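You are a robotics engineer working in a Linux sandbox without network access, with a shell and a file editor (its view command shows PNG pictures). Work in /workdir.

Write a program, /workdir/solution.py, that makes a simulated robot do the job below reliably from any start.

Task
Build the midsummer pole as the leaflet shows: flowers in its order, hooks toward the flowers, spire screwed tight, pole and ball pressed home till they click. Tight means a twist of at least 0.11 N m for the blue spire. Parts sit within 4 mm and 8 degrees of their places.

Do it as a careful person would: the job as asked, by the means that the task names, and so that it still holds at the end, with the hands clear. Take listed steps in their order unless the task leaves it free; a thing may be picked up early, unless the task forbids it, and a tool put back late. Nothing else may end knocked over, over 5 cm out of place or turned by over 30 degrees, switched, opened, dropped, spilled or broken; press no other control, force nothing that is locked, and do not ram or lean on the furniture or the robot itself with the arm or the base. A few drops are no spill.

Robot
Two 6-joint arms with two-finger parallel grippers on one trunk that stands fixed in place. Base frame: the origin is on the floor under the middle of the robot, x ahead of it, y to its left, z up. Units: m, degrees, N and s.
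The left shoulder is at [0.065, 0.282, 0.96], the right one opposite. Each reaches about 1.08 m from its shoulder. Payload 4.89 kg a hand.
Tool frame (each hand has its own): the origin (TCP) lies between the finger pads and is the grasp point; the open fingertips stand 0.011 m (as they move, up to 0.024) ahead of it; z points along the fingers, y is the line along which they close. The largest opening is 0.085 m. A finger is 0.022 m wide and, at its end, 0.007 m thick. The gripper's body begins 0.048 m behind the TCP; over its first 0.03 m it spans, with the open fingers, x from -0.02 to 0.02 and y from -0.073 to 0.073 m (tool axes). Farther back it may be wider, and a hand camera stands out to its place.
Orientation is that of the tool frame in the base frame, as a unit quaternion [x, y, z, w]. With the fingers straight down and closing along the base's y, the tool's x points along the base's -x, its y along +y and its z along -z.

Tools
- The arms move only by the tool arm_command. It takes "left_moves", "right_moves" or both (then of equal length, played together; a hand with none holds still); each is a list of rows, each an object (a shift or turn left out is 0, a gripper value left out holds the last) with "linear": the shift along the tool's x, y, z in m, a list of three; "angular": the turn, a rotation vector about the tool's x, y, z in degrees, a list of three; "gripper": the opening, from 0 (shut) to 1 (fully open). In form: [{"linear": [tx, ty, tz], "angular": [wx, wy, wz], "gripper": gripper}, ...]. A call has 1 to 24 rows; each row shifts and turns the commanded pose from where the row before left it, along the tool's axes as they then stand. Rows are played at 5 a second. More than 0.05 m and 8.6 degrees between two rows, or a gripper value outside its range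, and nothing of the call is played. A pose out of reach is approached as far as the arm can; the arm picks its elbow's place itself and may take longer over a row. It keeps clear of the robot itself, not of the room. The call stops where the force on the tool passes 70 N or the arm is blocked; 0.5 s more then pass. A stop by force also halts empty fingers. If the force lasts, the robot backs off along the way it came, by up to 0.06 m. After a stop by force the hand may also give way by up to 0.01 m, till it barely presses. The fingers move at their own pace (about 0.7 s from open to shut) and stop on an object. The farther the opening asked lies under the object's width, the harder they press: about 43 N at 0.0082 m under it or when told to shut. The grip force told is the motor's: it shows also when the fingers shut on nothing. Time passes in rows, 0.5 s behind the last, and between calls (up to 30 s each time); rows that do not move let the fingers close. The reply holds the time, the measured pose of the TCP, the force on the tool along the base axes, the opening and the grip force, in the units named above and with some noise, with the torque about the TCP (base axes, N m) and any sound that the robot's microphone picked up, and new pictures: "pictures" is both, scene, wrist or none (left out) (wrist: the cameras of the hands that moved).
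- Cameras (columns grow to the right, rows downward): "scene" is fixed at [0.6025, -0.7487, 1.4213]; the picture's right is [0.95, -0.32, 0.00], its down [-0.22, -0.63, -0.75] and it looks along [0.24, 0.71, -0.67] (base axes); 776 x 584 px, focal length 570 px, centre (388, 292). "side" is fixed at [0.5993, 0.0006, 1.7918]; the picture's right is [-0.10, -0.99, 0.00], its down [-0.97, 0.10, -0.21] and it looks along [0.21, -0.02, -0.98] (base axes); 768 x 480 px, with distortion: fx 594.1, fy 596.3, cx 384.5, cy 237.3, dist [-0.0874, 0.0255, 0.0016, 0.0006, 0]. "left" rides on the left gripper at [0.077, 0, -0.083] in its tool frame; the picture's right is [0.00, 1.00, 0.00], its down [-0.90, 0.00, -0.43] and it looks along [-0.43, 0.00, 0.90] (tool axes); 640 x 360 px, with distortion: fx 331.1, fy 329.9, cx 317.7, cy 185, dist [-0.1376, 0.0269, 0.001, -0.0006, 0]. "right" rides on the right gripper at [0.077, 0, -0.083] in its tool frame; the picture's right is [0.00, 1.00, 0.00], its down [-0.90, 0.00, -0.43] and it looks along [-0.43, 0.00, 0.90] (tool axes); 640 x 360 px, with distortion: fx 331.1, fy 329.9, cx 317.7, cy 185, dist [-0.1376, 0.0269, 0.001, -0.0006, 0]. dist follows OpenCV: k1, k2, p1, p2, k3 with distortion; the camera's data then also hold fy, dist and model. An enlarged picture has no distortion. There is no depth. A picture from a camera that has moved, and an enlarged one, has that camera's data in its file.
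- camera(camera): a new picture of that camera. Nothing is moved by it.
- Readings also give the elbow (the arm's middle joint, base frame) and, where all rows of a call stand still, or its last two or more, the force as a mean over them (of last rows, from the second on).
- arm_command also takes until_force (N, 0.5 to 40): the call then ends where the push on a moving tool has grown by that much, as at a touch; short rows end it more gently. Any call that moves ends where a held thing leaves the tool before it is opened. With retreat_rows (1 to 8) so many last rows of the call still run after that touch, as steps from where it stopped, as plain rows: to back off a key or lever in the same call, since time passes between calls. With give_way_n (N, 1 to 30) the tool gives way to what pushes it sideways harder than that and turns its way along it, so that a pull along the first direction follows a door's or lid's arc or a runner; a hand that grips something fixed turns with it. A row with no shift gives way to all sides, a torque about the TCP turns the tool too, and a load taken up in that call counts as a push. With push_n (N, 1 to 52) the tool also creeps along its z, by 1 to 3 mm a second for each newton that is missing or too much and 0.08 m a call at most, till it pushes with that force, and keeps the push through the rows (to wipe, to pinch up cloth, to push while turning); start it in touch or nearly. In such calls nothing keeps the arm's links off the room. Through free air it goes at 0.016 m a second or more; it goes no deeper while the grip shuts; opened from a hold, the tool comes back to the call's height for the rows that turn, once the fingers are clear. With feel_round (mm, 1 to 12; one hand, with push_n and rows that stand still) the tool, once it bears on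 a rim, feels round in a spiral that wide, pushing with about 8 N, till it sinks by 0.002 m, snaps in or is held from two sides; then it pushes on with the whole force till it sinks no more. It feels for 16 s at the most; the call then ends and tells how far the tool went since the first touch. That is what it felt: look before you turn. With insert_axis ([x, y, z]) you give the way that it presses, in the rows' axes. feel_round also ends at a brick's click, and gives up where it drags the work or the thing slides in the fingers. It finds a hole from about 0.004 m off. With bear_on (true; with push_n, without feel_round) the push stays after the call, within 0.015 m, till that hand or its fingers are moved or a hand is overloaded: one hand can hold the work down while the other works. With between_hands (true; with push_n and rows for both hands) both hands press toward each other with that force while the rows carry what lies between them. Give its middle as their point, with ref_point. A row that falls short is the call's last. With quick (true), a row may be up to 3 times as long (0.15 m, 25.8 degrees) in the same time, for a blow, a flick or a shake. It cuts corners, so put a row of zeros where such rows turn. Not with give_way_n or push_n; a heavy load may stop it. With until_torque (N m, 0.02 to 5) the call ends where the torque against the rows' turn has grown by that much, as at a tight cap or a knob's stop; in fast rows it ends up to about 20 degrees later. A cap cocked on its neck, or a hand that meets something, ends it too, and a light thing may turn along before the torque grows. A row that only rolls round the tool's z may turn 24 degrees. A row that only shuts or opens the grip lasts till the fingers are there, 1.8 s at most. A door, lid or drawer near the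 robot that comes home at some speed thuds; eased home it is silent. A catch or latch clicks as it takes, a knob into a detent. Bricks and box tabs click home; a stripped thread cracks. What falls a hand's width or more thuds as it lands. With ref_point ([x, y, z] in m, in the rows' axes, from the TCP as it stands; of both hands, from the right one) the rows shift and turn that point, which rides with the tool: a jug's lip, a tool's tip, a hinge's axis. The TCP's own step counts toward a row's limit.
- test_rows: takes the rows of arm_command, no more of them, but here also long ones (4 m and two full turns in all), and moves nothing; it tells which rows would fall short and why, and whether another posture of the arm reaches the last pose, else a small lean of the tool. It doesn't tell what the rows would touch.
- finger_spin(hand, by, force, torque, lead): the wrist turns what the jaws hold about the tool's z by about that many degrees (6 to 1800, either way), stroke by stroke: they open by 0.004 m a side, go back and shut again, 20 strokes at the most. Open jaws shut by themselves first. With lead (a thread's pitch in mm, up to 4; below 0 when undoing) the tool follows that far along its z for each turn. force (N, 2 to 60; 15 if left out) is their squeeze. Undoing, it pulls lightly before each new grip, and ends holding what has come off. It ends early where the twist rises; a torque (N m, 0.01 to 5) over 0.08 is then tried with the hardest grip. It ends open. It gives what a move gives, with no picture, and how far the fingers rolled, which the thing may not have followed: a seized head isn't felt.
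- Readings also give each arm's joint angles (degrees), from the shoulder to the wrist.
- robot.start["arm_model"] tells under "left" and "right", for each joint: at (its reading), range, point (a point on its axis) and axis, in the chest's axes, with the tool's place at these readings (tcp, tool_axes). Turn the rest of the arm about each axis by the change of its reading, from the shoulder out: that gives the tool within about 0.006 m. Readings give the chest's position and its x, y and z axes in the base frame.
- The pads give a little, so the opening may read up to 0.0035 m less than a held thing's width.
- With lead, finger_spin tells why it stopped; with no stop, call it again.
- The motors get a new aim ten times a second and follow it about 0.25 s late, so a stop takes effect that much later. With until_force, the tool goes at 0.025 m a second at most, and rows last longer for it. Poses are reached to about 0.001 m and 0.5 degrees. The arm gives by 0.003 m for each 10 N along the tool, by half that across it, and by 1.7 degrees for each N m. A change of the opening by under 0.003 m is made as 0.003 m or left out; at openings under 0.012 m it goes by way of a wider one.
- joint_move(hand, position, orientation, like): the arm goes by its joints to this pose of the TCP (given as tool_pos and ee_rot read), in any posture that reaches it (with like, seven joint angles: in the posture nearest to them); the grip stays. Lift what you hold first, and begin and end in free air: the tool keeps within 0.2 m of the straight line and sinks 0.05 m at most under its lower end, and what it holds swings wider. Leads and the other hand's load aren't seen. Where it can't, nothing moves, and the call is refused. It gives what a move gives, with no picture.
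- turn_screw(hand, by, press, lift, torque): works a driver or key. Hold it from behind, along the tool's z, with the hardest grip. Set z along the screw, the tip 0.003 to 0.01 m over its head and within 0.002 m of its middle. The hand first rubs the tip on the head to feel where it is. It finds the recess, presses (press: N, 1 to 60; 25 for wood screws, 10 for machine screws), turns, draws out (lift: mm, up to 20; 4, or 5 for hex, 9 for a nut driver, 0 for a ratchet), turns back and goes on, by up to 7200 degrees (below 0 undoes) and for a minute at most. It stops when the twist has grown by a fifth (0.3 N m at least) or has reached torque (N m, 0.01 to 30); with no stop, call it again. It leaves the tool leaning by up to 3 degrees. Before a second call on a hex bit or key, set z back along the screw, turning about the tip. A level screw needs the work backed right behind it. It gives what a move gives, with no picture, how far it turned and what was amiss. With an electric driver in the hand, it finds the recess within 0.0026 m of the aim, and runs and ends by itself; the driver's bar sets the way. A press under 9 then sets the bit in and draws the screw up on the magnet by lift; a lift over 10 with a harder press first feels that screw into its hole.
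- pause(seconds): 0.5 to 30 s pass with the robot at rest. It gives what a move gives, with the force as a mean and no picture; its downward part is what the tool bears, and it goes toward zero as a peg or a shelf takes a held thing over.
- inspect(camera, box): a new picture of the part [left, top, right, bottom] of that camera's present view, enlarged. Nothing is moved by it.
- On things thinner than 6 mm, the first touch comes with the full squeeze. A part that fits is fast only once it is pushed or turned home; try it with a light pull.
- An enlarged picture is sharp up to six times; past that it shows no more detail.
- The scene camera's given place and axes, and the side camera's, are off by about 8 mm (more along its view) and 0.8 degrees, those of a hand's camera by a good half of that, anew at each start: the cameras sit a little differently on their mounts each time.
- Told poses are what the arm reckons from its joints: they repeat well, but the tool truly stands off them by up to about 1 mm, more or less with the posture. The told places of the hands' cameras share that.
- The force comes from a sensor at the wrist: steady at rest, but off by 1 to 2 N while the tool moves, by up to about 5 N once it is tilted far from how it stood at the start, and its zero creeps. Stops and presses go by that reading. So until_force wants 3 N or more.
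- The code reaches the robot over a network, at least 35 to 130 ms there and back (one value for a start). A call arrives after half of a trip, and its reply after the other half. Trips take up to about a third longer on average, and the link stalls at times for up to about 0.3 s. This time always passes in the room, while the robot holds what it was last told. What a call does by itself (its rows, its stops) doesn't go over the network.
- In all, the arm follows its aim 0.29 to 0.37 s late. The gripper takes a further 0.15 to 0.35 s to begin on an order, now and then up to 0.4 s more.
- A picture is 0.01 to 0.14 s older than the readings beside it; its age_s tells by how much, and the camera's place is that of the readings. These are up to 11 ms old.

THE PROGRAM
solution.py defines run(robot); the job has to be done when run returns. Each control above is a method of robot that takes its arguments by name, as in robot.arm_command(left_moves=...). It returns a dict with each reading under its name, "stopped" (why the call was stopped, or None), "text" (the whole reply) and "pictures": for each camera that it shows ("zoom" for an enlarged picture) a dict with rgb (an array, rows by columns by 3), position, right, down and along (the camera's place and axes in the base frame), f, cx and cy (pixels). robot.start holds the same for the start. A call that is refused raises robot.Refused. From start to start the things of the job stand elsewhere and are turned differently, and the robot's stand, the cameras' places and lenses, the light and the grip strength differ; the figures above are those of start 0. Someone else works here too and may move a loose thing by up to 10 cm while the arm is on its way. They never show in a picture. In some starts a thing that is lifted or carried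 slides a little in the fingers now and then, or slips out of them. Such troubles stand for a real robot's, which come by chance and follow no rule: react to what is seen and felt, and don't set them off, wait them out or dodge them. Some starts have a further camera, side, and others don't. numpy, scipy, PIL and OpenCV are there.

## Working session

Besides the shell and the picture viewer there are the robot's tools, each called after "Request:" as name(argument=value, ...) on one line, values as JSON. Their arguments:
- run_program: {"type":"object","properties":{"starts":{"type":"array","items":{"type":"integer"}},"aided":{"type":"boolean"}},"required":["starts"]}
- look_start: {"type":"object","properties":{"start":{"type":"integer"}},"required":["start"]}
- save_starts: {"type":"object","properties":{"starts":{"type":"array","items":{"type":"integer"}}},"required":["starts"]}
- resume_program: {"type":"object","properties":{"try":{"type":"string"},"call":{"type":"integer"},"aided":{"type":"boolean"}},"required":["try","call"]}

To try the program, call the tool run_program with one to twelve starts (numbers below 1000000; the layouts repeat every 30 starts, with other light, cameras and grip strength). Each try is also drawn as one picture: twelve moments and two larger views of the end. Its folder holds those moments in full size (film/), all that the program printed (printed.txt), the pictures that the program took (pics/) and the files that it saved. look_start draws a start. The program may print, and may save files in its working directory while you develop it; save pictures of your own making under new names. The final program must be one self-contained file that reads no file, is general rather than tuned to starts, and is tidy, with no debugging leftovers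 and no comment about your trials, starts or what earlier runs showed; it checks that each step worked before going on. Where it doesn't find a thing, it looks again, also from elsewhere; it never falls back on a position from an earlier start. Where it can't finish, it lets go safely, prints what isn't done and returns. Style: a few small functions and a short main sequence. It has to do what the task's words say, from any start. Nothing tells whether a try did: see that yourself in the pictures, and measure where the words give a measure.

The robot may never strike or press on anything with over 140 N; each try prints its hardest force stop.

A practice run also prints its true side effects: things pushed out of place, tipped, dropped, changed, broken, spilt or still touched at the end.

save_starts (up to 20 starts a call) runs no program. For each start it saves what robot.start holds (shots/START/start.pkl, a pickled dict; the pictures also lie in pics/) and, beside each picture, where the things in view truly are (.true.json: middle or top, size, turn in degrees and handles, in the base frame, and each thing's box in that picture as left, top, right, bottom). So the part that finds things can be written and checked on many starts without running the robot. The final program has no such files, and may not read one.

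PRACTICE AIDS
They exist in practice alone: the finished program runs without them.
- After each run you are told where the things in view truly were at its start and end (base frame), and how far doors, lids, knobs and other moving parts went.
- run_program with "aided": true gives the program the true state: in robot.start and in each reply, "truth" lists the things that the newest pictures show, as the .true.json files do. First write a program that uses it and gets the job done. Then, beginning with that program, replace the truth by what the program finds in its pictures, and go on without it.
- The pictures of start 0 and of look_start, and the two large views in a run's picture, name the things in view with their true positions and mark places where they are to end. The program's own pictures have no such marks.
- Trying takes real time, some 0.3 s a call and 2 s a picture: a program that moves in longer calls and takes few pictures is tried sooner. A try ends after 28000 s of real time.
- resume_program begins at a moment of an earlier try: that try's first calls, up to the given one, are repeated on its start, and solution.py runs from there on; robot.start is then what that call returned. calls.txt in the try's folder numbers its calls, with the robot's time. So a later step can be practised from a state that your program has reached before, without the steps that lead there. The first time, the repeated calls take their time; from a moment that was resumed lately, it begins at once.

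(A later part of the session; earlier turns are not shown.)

```bash
cd /workdir/dev && cat z_dev.py build.sh tv.py mo.py t2.py t2b.py fake.py; ls /workdir/runs /workdir/shots; nproc; free -g
```

```text
# ======== development wrapper (not part of the final program)
import pickle as _pk, sys as _sys, time as _time, traceback as _tb
np.set_printoptions(precision=1, suppress=True, linewidth=220)
_OUT = open('out.txt', 'w'); _REC = []; _ST = dict(n=OPTS.get('call', 0), t=0, part='survey', quiet=0)
def _P(*a): print(*a, file=_OUT, flush=True)
def _yaw(P): return np.degrees(np.arctan2(-P[0, 1], P[1, 1]))
def _d(A, B):
    D = as_six(inv(A) @ B); return f'{(B-A)[:3,3]*1000} {np.degrees(A[:3,:3]@D[3:])}'
def _desc(P): z = P[:3, 2]; return '%.0f/%.0f%s' % (heading(z), np.degrees(np.arccos(-z[2])), '^' * int(P[2, 0] > 0))
def _who():
    f = _sys._getframe(2); o = []
    while f and len(o) < 2:
        if f.f_code.co_name not in ('follow', 'move', 'call', '<listcomp>', '<genexpr>', 'wrapped'): o.append(f.f_code.co_name)
        f = f.f_back
    return '<'.join(o)
class _Proxy:
    def __init__(s, r): s.r = r; s.start = r.start; s.Refused = r.Refused
    def __getattr__(s, name):
        def call(**k):
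            r = getattr(s.r, name)(**k); _ST['n'] += 1
            if name == 'inspect': _ST['pic'] = r['pictures']['zoom']
            elif 'time' in r:
                h = 'left' if 'left_moves' in k else 'right'; _ST['t'] = r['time']
                ex = [l.split('; the commanded')[0][:150] for l in r['text'].split('\n') if not l.startswith(('time', 'left_', 'right_', 'chest')) and 'joints allow' not in l]
                _P(f"  {_ST['n']} t={r['time']} {h[0]} {_who()} n={len(k.get(h+'_moves',()))} p={np.array(r[h+'_tool_pos'])*1000} F={np.array(r[h+'_ft_force'])} Tz={r[h+'_ft_torque'][2]} o={r[h+'_opening']*1000:.1f}", *ex)
            return r
        return call
_View = View
class View(_View):
    def __init__(s, picture, *a):
        super().__init__(picture, *a); s.n = _ST['n']; s.canvas = picture['rgb'].copy(); s.k = 0; s.name = f"v{s.n:03d}_{_ST['part'].replace(' ','')}.jpg"
        s.meta = dict(n=s.n, pic={k: v for k, v in picture.items() if k != 'rgb'}, grey=s.grey, distance=s.pixel * s.f)
        cv2.imwrite(s.name, s.canvas[::-1, ::-1, ::-1])
def _draw(shape, pose, v, col):
    for c, p, n in outline(shape, pose, v):
        for u in v.project(p, pose): cv2.circle(v.canvas, tuple(np.int32(u * 16).tolist()), 6, col, -1, cv2.LINE_AA, 4)
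    cv2.imwrite(v.name, v.canvas[::-1, ::-1, ::-1], [1, 92])
_fit, _search, _rest, _measure, _plan, _install, _cal, _recognise = fit, search, fit_resting, measure, plan, install, calibrate, Bench.recognise
def fit(shape, guess, views, frame, freedom, *a):
    pose, sh = _fit(shape, guess, views, frame, freedom, *a)
    if not _ST['quiet']:
        _P(f"    fit {shape[0][0]} {[v.n for v in views]} {_d(guess,pose)} {np.array(sh)*100}")
        if len(views) == 1 or freedom[2]:
            for v in views: _draw(shape, pose, v, (255, 0, 255) if freedom[2] else (0, 255, 255))
    return pose, sh
def _quiet(f, *a):
    _ST['quiet'] += 1
    try: return f(*a)
    finally: _ST['quiet'] -= 1
def _note(what, views, **k): _REC.append(dict(what=what, part=_ST['part'], views=[dict(v.meta, pose=v.pose) for v in views], **k))
def search(kind, views):
    r = _quiet(_search, kind, views); _ST['r'] = r; return r
def fit_resting(kind, guess, views):
    pose, sh = _quiet(_rest, kind, guess, views)
    if not _ST['quiet']:
        _P(f"    rest {views[0].n} {_d(guess,pose)} {np.array(sh)*100}"); _draw(kind.shape, pose, views[0], (255, 0, 255)); _note('rest', views, guess=guess, pose=pose)
    return pose, sh
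def _recog(s, part, views):
    ok = _recognise(s, part, views); _note('search', views, name=part.name, pose=part.found)
    _P(f"  recognise {part.name}", *((part.found[:3, 3] * 1000, '%.0f' % _yaw(part.found), _desc(part.found @ aim(0, 0))) if ok else ('NO',)), [int(x[1] * 100) for x in _ST['r'][:5]])
    if ok:
        for v in views: _draw(part.kind.shape, part.found, v, (255, 0, 255))
    return ok
Bench.recognise = _recog
def calibrate(foot, vv):
    for k, v in enumerate(vv): _note('cal', v, arm=k, guess=foot)
    m, P = _cal(foot, vv); _P('  calibrate', *[as_six(x) * 1000 for x in m], P[:3, 3] * 1000, _yaw(P))
    for v in sum(vv, []): _draw(FOOT.shape, P, v, (0, 255, 255))
    return m, P
_view = Arm.view
def _v(s, *a):
    v = _view(s, *a); _ST.setdefault('views', []).append(dict(v.meta, pose=v.pose)); return v
Arm.view = _v
def measure(bench, arm, part, guess, *a):
    _ST['views'] = []; rec = dict(what='measure', part=part.name, guess=guess, parent=part.parent.pose, seat=part.seat, tool=arm.pose, views=_ST['views']); _REC.append(rec)
    rec['pose'] = r = _measure(bench, arm, part, guess, *a); _P('   measure vs seat', _d(part.seat, r)); return r
def plan(bench, part, *a):
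    t = _time.time(); r = _plan(bench, part, *a)
    if not a: _P(f"   plan {r[0].side} {_desc(part.pose@r[1])} > {_desc(part.seat@r[2])} cpu {_time.time()-t:.1f}")
    return r
def _save(bench):
    _pk.dump(_REC, open('rec.pkl', 'wb'))
    _pk.dump(dict(racks=bench.racks, parts={p.name: (p.found, p.placed) for p in [bench.foot] + bench.parts}, arms=[(a.mount, a.grey) for a in bench.arms]), open(f"state{_ST['n']:03d}.pkl", 'wb'))
def install(bench, part):
    _ST['part'] = part.name; _ST['bench'] = bench
    if part.placed or _ST.get('over') or any(k in part.name for k in OPTS.get('skip', ())): return
    _save(bench); _P(f"== {part.name} after call {_ST['n']} t={_ST['t']}")
    try: _install(bench, part)
    except Mishap as e:
        _P('!! MISHAP', e)
        if not OPTS.get('go_on') or part.kind in (POLE, LONG_BAR, SLEEVE, SHORT_BAR, SPIRE): raise
        for arm in bench.arms:
            if arm.part: let_go(arm)
        part.placed = True
    _ST['over'] = part.name == OPTS.get('stop')
_Mishap = Mishap.__init__
def _mi(s, *a): _Mishap(s, *a); _P('! mishap:', *a)
Mishap.__init__ = _mi
if 'state' in OPTS:
    def _load(s):
        S = _pk.load(open(OPTS['state'], 'rb')); s.racks = S['racks']
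        for p in [s.foot] + s.parts: p.found, p.placed = S['parts'][p.name]
        for a, x in zip(s.arms, S['arms']): a.mount, a.grey = x
    Bench.survey = _load
_run = run
def run(robot):
    t = _time.time()
    if 'state' in OPTS:
        S0 = _pk.load(open(OPTS['state'].rsplit('/', 1)[0] + '/start.pkl', 'rb')); cur = dict(robot.start)
        init = Arm.__init__
        def _init(s, r, side):
            r.start = S0; init(s, r, side); s.read(cur); s.goal = s.pose
        Arm.__init__ = _init
    else: S0 = {k: v for k, v in robot.start.items() if k != 'truth'}
    _pk.dump(S0, open('start.pkl', 'wb'))
    try: _run(_Proxy(robot))
    except Exception: _P(_tb.format_exc()); print(_tb.format_exc()[-400:])
    if 'bench' in _ST: _save(_ST['bench'])
    _P(f"END t={_ST['t']} real={_time.time()-t:.0f}")
#!/bin/bash
# build.sh            -> clean solution.py ; build.sh "dict(...)" -> with the development wrapper
cd /workdir; cat dev/src/[a-y]_*.py > solution.py
if [ -n "$1" ]; then printf '\n\nOPTS = %s\n' "$1" >> solution.py; cat dev/z_dev.py >> solution.py; fi
python -m py_compile solution.py && wc -l solution.py
import pickle,glob,sys,time,json,os
src=''.join(open(f).read() for f in sorted(glob.glob('/workdir/dev/src/[a-y]_*.py')))
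exec(compile(src,'sol','exec'))
np.set_printoptions(precision=2,suppress=True,linewidth=200)
def yaw_of(P): return np.degrees(np.arctan2(-P[0,1],P[1,1]))
def undist(pic):
    if 'dist' not in pic: return pic
    K=np.array([[pic['f'],0,pic['cx']],[0,pic.get('fy',pic['f']),pic['cy']],[0,0,1.]]); K2=K.copy(); K2[1,1]=K2[0,0]
    q={k:v for k,v in pic.items() if k not in('dist','fy')}; q['rgb']=cv2.undistort(pic['rgb'],K,np.array(pic['dist'],float),None,K2); return q
def draw(im,shape,pose,view,col=(255,0,255)):
    for c,p,n in outline(shape,pose,view):
        for u in view.project(p,pose): cv2.circle(im,tuple(np.int32(u*16).tolist()),8,col,-1,cv2.LINE_AA,4)
    return im
def mont(ims,cols,f='/workdir/dev/m1.png'):
    h=max(i.shape[0] for i in ims); w=max(i.shape[1] for i in ims); R=(len(ims)+cols-1)//cols
    o=np.zeros((R*h,cols*w,3),np.uint8)
    for k,i in enumerate(ims): o[k//cols*h:k//cols*h+i.shape[0],k%cols*w:k%cols*w+i.shape[1]]=i
    cv2.imwrite(f,o[...,::-1])
def things(s):
    out=[]
    for f in glob.glob(f'/workdir/shots/{s}/pics/*.true.json'):
        T=json.load(open(f)); T=T if isinstance(T,list) else T.get('things',T)
        out+=[t for t in T if not any(t['name']==o['name'] and t['centre']==o['centre'] for o in out)]
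    return out
class Run:
    def __init__(s,name):
        s.dir=f'/workdir/runs/{name}'; s.rec=pickle.load(open(s.dir+'/rec.pkl','rb')) if os.path.exists(s.dir+'/rec.pkl') else []
        ns=sorted(int(os.path.basename(f)[1:4]) for f in glob.glob(s.dir+'/v*.jpg')); s.file=dict(zip(ns,sorted(glob.glob(s.dir+'/pics/*_zoom.png'))[-len(ns):]))
    def view(s,m):
        rgb=np.ascontiguousarray(cv2.imread(s.file[m['n']])[...,::-1]); v=View(dict(m['pic'],rgb=rgb),np.eye(4),m['grey'],m['distance']); v.pose=m['pose']; v.rgb=rgb; v.n=m['n']; return v
    def at(s,n): return [r for r in s.rec if any(v['n']==n for v in r['views'])]
    def v(s,n): return [s.view(v) for v in s.at(n)[-1]['views'] if v['n']==n][0]
PARTS={p.name:p for p in (lambda f,p:[f]+p)(*leaflet())}
def crop(im,u,w=80,h=80,k=4): 
    return cv2.resize(cv2.getRectSubPix(im,(w,h),(float(u[0]),float(u[1]))),None,fx=k,fy=k,interpolation=cv2.INTER_NEAREST)[::-1,::-1]
import sys,glob,cv2,numpy as np
run,cols,*ns=sys.argv[1:]; cols=int(cols); ims=[]
for n in ns:
    r=run
    if ':' in n: r,n=n.split(':')
    f=glob.glob(f'/workdir/runs/{r}/v{int(n):03d}_*.jpg')[0]; im=cv2.imread(f); cv2.putText(im,f.split('/')[-1][:-4],(4,14),0,.5,(255,255,0),1); ims.append(im)
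h=max(i.shape[0] for i in ims); w=max(i.shape[1] for i in ims); o=np.zeros(((len(ims)+cols-1)//cols*h,cols*w,3),np.uint8)
for k,i in enumerate(ims): o[k//cols*h:k//cols*h+i.shape[0],k%cols*w:k%cols*w+i.shape[1]]=i
cv2.imwrite('/workdir/dev/m1.png',o)
exec(open('/workdir/dev/tv.py').read())
CAL=pickle.load(open('/workdir/dev/cal19.pkl','rb'))
def view(s,e,d=.25):
    M,P,g=CAL[s,e['hand']]; pic=undist(e['pic']); v=View(pic,np.eye(4),g,d); v.pose=e['pose']@M@inv(e['pose'])@v.told; v.rgb=pic['rgb']; return v
for s in range(1,7):
    L=pickle.load(open(f'/workdir/runs/019_start{s}/log.pkl','rb'))
    V=[view(s,e,.42 if e['tag']=='over' else .28) for e in L if e['tag'] in('over','flowers','bars','wreaths','birch','ball')]
    b=Bench.__new__(Bench); b.foot,b.parts=leaflet(); o=''; t0=time.time()
    T=things(s)
    for p in [b.foot]+b.parts:
        r=search(p.kind,V); s0=search; search=lambda *a:r; ok=b.recognise(p,V); search=s0
        if ok:
            d=min(norm(p.pose[:2,3]-t['centre'][:2]) for t in T)*1000
            for v in V: draw(v.rgb,p.kind.shape,p.pose,v)
        o+=f" {p.name[:7]}:{'%.0f'%d if ok else 'X'}[{' '.join('%.0f'%(x[1]*100) for x in r[:3])}]"
    print(s,round(time.time()-t0,1),o)
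    if s==3: mont([v.rgb for v in V],3)
exec(open('/workdir/dev/t2.py').read().split('for s in range')[0])
XY={}
for s in range(1,7):
    L=pickle.load(open(f'/workdir/runs/019_start{s}/log.pkl','rb'))
    V=[view(s,e,.42 if e['tag']=='over' else .28) for e in L if e['tag'] in('over','flowers')]; o=''
    for t in things(s):
        if 'flower' in t['name']:
            r=search(flower(t['name'].split()[0]),V); o+=f" {t['name'][:3]} {r[0][1]:.2f} {norm(r[0][0][:2,3]-t['centre'][:2])*1000:.0f} {(yaw_of(r[0][0])-t['yaw']-90+30)%60-30:4.0f} |"
    print(s,o)
# kinematic dry run: no pictures, parts known exactly
exec(open('/workdir/dev/tv.py').read())
def layout(s):
    T=things(s); out={}; P=lambda t,z,x=0:shift(*t['centre'][:2],z)@turn('z',t['yaw']+90)@shift(x)
    S=pickle.load(open(f'/workdir/shots/{s}/start.pkl','rb'))
    w={'large':[],'small':[]}
    for t in T:
        n=t['name']
        if 'flower' in n: out[n]=P(t,.746)
        elif 'wreath' in n: w[n.split()[0]].append(P(t,.746))
        elif 'crossbar' in n: out[n.split()[0]+' bar']=P(t,.74,.015)
        elif 'sleeve' in n: out['sleeve']=P(t,.74)
        elif 'foot' in n: out['foot']=P(t,.74,.02)
        elif 'birch' in n: B=P(t,.746); out['left birch']=B; out['right birch']=B@shift(0,-.075); out['pole']=B@shift(0,-.155); rack=apply(B,block(range(-45,46,6),range(-190,36,6),(18,)))
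    for k in w:
        for side,p in zip(('left','right'),w[k]): out[f'{k} {side} wreath']=p
    pic=S['pictures']['scene']; v=View(undist(pic),np.eye(4),None,1.)
    for n,K in(('spire',SPIRE),('ball',BALL)):
        G=[g for g in guesses(K,v) if .6<g[0,3]<.9 and abs(g[1,3])<.25 and all(norm(v.project([0,0,.015],g)-v.project([0,0,.052],p))>9 for m,p in out.items() if 'flower' in m)]
        out[n]=min(G,key=lambda g:g[0,3]) if G else shift(.7,-.05+.07*(n=='ball'),.74)
        if not G: print('no',n)
    return S,out,rack
class Fake:
    class Refused(Exception): pass
    def __init__(s,S): s.start=S; s.r={k:v for k,v in S.items() if k.startswith(('left_','right_'))}; s.t=0; s.tw=0; s.bad=set()
    def arm_command(s,**k):
        h='left' if 'left_moves' in k else 'right'; arm=B.arms[h=='right']; P=arm.pose; s.t+=.6
        for r in k[h+'_moves']:
            q=3 if k.get('quick') else 1
            assert norm(r['linear'])<=.05*q and norm(r['angular'])<=8.6*q,r
            P=P@nudge(np.r_[r['linear'],np.radians(r['angular'])]); s.t+=max(.2,norm(r['linear'])/.025*('until_force' in k))
            if 'gripper' in r: s.r[h+'_opening']=r['gripper']*.085 or CUR.kind.width*MM; s.t+=.5
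            st,roll,pts=arm.posture(P); o=B.other(arm); d=norm(pts[:,None]-o.posture(o.pose)[2],axis=2).min()
            if st>.812: s.bad.add(f'reach {h} {CUR.name}')
            if abs(roll)>172: s.bad.add(f'roll {h} {CUR.name}')
            if d<.16: s.bad.add(f'arms {h} {CUR.name}')
            g=gap(B.obstacles(without=CUR),P,gripper_boxes(s.r[h+'_opening']/MM)); s.g=min(s.g,g)
        s.r[h+'_tool_pos']=P[:3,3]; s.r[h+'_ee_rot']=Rotation.from_matrix(P[:3,:3]).as_quat()
        s.tw+='until_torque' in k
        s.r[h+'_ft_torque']=[0,0,(s.tw>9)*(s.r[h+'_opening']<.03)]
        return dict(s.r,stopped='x' if s.tw>9 and 'until_torque' in k else None,text='heard: snap'*(k.get('until_force',0)>17))
Arm.view=lambda *a:None
fit_resting=lambda k,g,v:(g,[1])
measure=lambda b,a,p,g:g
def desc(P): z=P[:3,2]; return '%.0f/%.0f%s'%(heading(z),np.degrees(np.arccos(-z[2])),'^'*int(P[2,0]>0))
_plan=plan
def plan(b,p):
    global LAST; r=_plan(b,p); LAST=f"{p.name[:6]}:{r[0].side[0]} {desc(p.pose@r[1])}>{desc(p.seat@r[2])}"; return r
for s in map(int,sys.argv[1:]):
    S,out,rack=layout(s); R=Fake(S); B=Bench(R); B.racks=rack; t0=time.time(); o=[]
    for p in [B.foot]+B.parts: p.found=out.get(p.name)
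    CUR=B.foot; R.g=1
    for v in B.overviews(): pass
    for arm in B.arms:
        for az,t in CALIBRATION: B.look(arm,apply(B.foot.pose,(-.02,0,.024)),.32,az*arm.outward,t)
    o.append(f'survey g{R.g*1000:.0f}')
    for CUR in B.parts:
        if CUR.found is None: continue
        R.g=1
        try: install(B,CUR); o.append(LAST+f' g{R.g*1000:.0f}')
        except Mishap as e: o.append(f'!!{e}'); CUR.placed=True
    print(s,f'sim {R.t:.0f} cpu {time.time()-t0:.0f}',R.bad,' | '.join(o),flush=True)
/workdir/runs:
002_start0
003_start0
004_start0
005_start0
005_start13
005_start7
006_start0
007_start0
008_start0
009_start0
010_start0
011_start0
012_start0
013_start0
014_start0
015_start0
016_start0
017_start0
018_start0
019_start1
019_start2
019_start3
019_start4
019_start5
019_start6
020_start1
020_start2
020_start3

/workdir/shots:
0
1
10
11
12
13
14
15
16
17
18
19
2
3
4
5
6
7
8
9
2
               total        used        free      shared  buff/cache   available
Mem:               3           0           3           0           0           3
Swap:              0           0           0
```

```bash
cd /workdir/runs/020_start2 && ls | head -80 | tr '\n' ' '; echo; grep -v "^  [0-9]* t=" out.txt | head -150
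```

```text
calls.txt film film.png out.txt pics printed.txt rec.pkl solution.py start.pkl state050.pkl state070.pkl state087.pkl state102.pkl state122.pkl state150.pkl v002_survey.jpg v004_survey.jpg v006_survey.jpg v008_survey.jpg v010_survey.jpg v012_survey.jpg v014_survey.jpg v017_survey.jpg v019_survey.jpg v021_survey.jpg v024_survey.jpg v026_survey.jpg v028_survey.jpg v030_survey.jpg v032_survey.jpg v034_survey.jpg v036_survey.jpg v038_survey.jpg v040_survey.jpg v042_survey.jpg v044_survey.jpg v046_survey.jpg v048_survey.jpg v050_survey.jpg v052_whiteflower.jpg v059_whiteflower.jpg v060_whiteflower.jpg v062_whiteflower.jpg v063_whiteflower.jpg v069_whiteflower.jpg v070_whiteflower.jpg v072_blueflower.jpg v080_blueflower.jpg v081_blueflower.jpg v086_blueflower.jpg v087_blueflower.jpg v090_yellowflower.jpg v099_yellowflower.jpg v100_yellowflower.jpg v104_leftbirch.jpg v111_leftbirch.jpg v112_leftbirch.jpg v114_leftbirch.jpg v115_leftbirch.jpg v121_leftbirch.jpg v122_leftbirch.jpg v124_pole.jpg v126_pole.jpg v128_pole.jpg v130_pole.jpg v132_pole.jpg v134_pole.jpg v136_pole.jpg v138_pole.jpg v140_pole.jpg v142_pole.jpg v144_pole.jpg v146_pole.jpg v148_pole.jpg 
  recognise foot [881.8 -54.1 740. ] -9 155/0^ [50, 29]
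  calibrate [ 0.7 -5.2 -6.4 -8.8 -3.9  3.8] [-3.3  1.  -0.1 -5.8  4.1  3.1] [882.6 -58.1 740. ] -8.97396645873802
  recognise white flower NO [25, 23, 21, 18, 16]
  recognise blue flower [881.  277.3 746. ] 58 -25/0 [88, 30, 29, 22, 18]
  recognise yellow flower [825.9 366.5 746. ] 59 -134/0^ [97, 22, 14, 13, 10]
  recognise pink flower [877.7 219.3 746. ] 111 119/0 [85]
  recognise red flower [819.  250.4 746. ] 112 160/nan [58]
  recognise purple flower [823.4 308.5 746. ] 59 70/0 [89]
  recognise orange flower [882.  335.5 746. ] 62 -96/0^ [84]
  recognise left birch [ 968.9 -336.7  746. ] 36 -129/0^ [80, 79, 41, 40, 35]
  recognise right birch [ 960.8 -261.8  746. ] 33 -86/0^ [80, 79, 41, 40, 35]
  recognise pole NO []
  recognise long bar [ 686.5 -329.9  740. ] 9 -144/0^ [73, 44, 19, 16]
  recognise sleeve [ 801.3 -437.2  740. ] 22 -123/0^ [97, 45, 44, 42, 41]
  recognise short bar [ 858.  -284.9  740. ] -22 -34/0 [91, 62, 52, 47, 43]
  recognise spire [694.6 -58.7 740. ] 2 179/0^ [60, 55, 31, 29, 19]
  recognise ball [840.  384.2 740. ] 28 -155/0^ [55, 54, 50, 40]
  recognise large left wreath [689.4 303.8 746. ] 171 -11/0^ [83, 83, 72, 60, 58]
  recognise large right wreath [700.4 374.5 746. ] 171 -4/0^ [83, 83, 72, 60, 58]
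  recognise small left wreath [667.  161.6 746. ] 171 47/0^ [83, 83, 70, 66, 52]
  recognise small right wreath [678.  233.1 746. ] 171 -20/0^ [83, 83, 70, 66, 52]
  recognise white flower NO [23, 21, 21, 20, 17]
  recognise pole NO []
  recognise white flower [817.  192.7 746. ] 59 93/0 [86, 36, 31, 26, 22]
  recognise pole [1000.8 -410.2  746. ] 30 106/0 [53, 26, 11]
== white flower after call 50 t=94.0
   plan left -31/30 > -39/30 cpu 0.1
    rest 52 [0.7 0.2 0. ] [-0.  -0.  -0.2] [84.2]
   plan left -31/30 > -39/30 cpu 0.1
    fit green [59, 60] [-0.3  0.7 -0. ] [ 0. -0.  0.] [79.  95.2]
    fit green [59] [-0.1  0.  -0.2] [0. 0. 0.] [78.9]
    fit green [60] [ 0.4 -0.2  0. ] [ 0. -0. -0.] [98.4]
    fit heart [59, 60] [0.  1.4 2.7] [-2.5 -5.9 -1.6] [56.1 27.9]
   measure vs seat [-0.3  0.7 30.8] [-2.6 -5.7 -1.9]
    fit green [62, 63] [-0.2 -0.1  0. ] [ 0. -0. -0.] [81.6 86.4]
    fit green [62] [-0.1  0.  -0.1] [-0.  0.  0.] [82.3]
    fit green [63] [ 0.6 -0.3  0.1] [ 0. -0. -0.] [92.8]
    fit heart [62, 63] [ 1.3 -0.6 -0.2] [-0.6 -1.4  0.6] [44.7 36.6]
   measure vs seat [ 1.8 -0.5 28. ] [-0.2 -1.6  0.7]
    fit green [69, 70] [ 0.5 -1.1  0. ] [-0.  -0.   0.2] [86.5 89. ]
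    fit green [69] [-0.1 -0.  -0. ] [-0.  0.  0.] [86.9]
    fit green [70] [ 0.1 -0.   0.1] [ 0. -0. -0.] [87.4]
    fit heart [69, 70] [ 1.  -0.7  0.8] [ 0.4 -2.1 -0.8] [70.5 39.1]
   measure vs seat [0.9 0.6 0.8] [ 0.4 -2.1 -1. ]
== blue flower after call 70 t=129.4
   plan left 28/30 > -99/30 cpu 0.0
    rest 72 [-0.3 -0.4 -0. ] [-0.  -0.  58.7] [75.]
   plan left 27/30 > -99/30 cpu 0.0
    fit green [80, 81] [ 0.7 -0.3  0. ] [ 0. -0. -0.] [24.6 90.1]
    fit green [80] [-0.2  0.7 -1. ] [-0.  0. -0.] [47.9]
    fit green [81] [ 0.1 -0.2  0. ] [ 0. -0. -0.] [90.6]
    fit blue [80, 81] [1.  1.9 0.5] [-0.2  0.4  2. ] [48.1 40.4]
   measure vs seat [-0.3  2.4 29.5] [-0.1  0.3  2.2]
    fit green [86, 87] [-0.4  0.5  0. ] [-0.  0. -0.] [75.9 75. ]
    fit green [86] [-0.2  0.1 -0.1] [0. 0. 0.] [76.]
    fit green [87] [ 0.4 -0.8 -0. ] [ 0. -0. -0.] [79.4]
    fit blue [86, 87] [1.6 0.4 0.7] [-0.5 -3.   0.7] [51.  53.2]
   measure vs seat [ 1.9 -0.2  0.7] [-0.5 -2.9  0.7]
== yellow flower after call 87 t=160.0
   plan left 29/30 > -99/30 cpu 0.0
    rest 90 [ 0.6 -0.4 -0. ] [ 0.  -0.  -1.3] [92.2]
   plan left 28/30 > -99/30 cpu 0.0
    fit green [99, 100] [ 0.3  1.3 -0. ] [ 0. -0. -0.] [41.5 73. ]
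    fit green [99] [-0.1  0.2 -0.3] [-0.  0. -0.] [48.2]
    fit green [100] [-0.   0.1  0. ] [ 0. -0.  0.] [73.]
    fit yellow [99, 100] [ 1.4  2.5 -0.1] [-0.  -0.5  3.2] [58.  23.3]
! mishap: the yellow flower is not seen
!! MISHAP the yellow flower is not seen
== left birch after call 102 t=190.3
   plan right -9/35 > 21/35 cpu 0.2
    rest 104 [ 0.7 -0.8  0. ] [0. 0. 0.] [72.5]
   plan right -9/35 > 21/35 cpu 0.2
    fit green [111, 112] [-0.4 -1.9 -0. ] [-0.   0.   0.1] [74.4 60.7]
    fit green [111] [ 0.  -0.8 -0.5] [-0.  0.  0.] [94.9]
    fit green [112] [ 0.  0. -0.] [-0.  0. -0.] [61.3]
    fit green [111, 112] [-0.9  0.9  3.9] [1.  0.6 0. ] [41.3 61.8]
   measure vs seat [-0.   4.  32.9] [1.4 0.5 0. ]
    fit green [114, 115] [ 0.1 -0.1  0. ] [-0.  0.  0.] [65.  60.3]
    fit green [114] [-0.2 -0.5 -0.6] [-0.  0.  0.] [77.5]
    fit green [115] [ 0. -0.  0.] [-0.  0. -0.] [60.3]
    fit green [114, 115] [ 0.4 -0.2  0.6] [-1.  -0.3  0. ] [46.1 57.8]
   measure vs seat [ 0.3 -0.9 28.7] [-1.2 -0.2 -0. ]
    fit green [121, 122] [-0.1  1.2 -0. ] [-0.   0.   0.2] [58.2 57.5]
    fit green [121] [-0.  -0.3 -0.2] [-0.  0.  0.] [60.]
    fit green [122] [ 0.1  0.  -0. ] [-0.  0.  0.] [56.8]
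    fit green [121, 122] [-0.6  1.3  3.5] [ 1.7 -3.1  0. ] [60.  66.3]
   measure vs seat [-0.2 -0.   3.5] [ 1.7 -3.1 -0.2]
! mishap: the left birch is not in its place
!! MISHAP the left birch is not in its place
== pole after call 122 t=236.7
   plan right -30/46 > 21/46 cpu 0.1
    rest 124 [-5.7  3.8  0. ] [ 0.  -0.  16.7] [4.3]
  recognise pole NO []
  recognise pole NO [27, 11]
! mishap: not found: pole
!! MISHAP not found: pole
END t=282.8 real=481
```

View /workdir/start0/pics/000_scene.png

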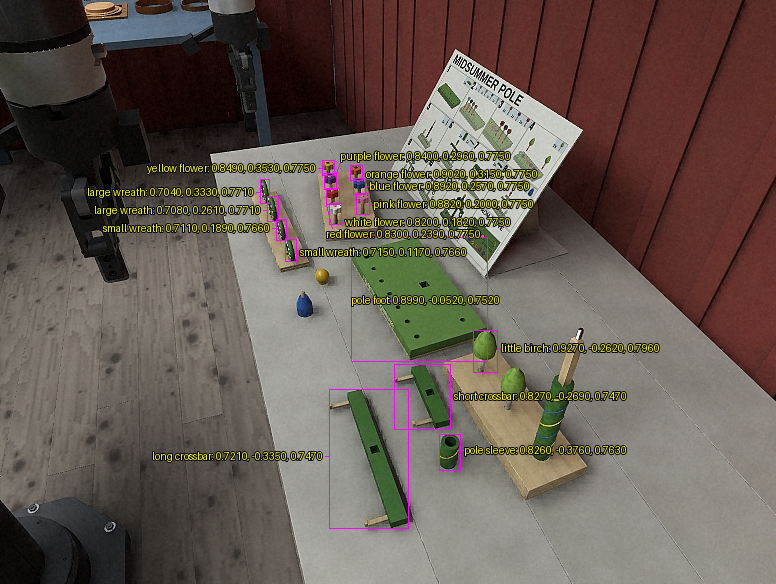

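```bash
cd /workdir && python dev/mo.py 020_start2 3 8 10 12 59 60 80 81 111 112
```

```text
(no output)
```

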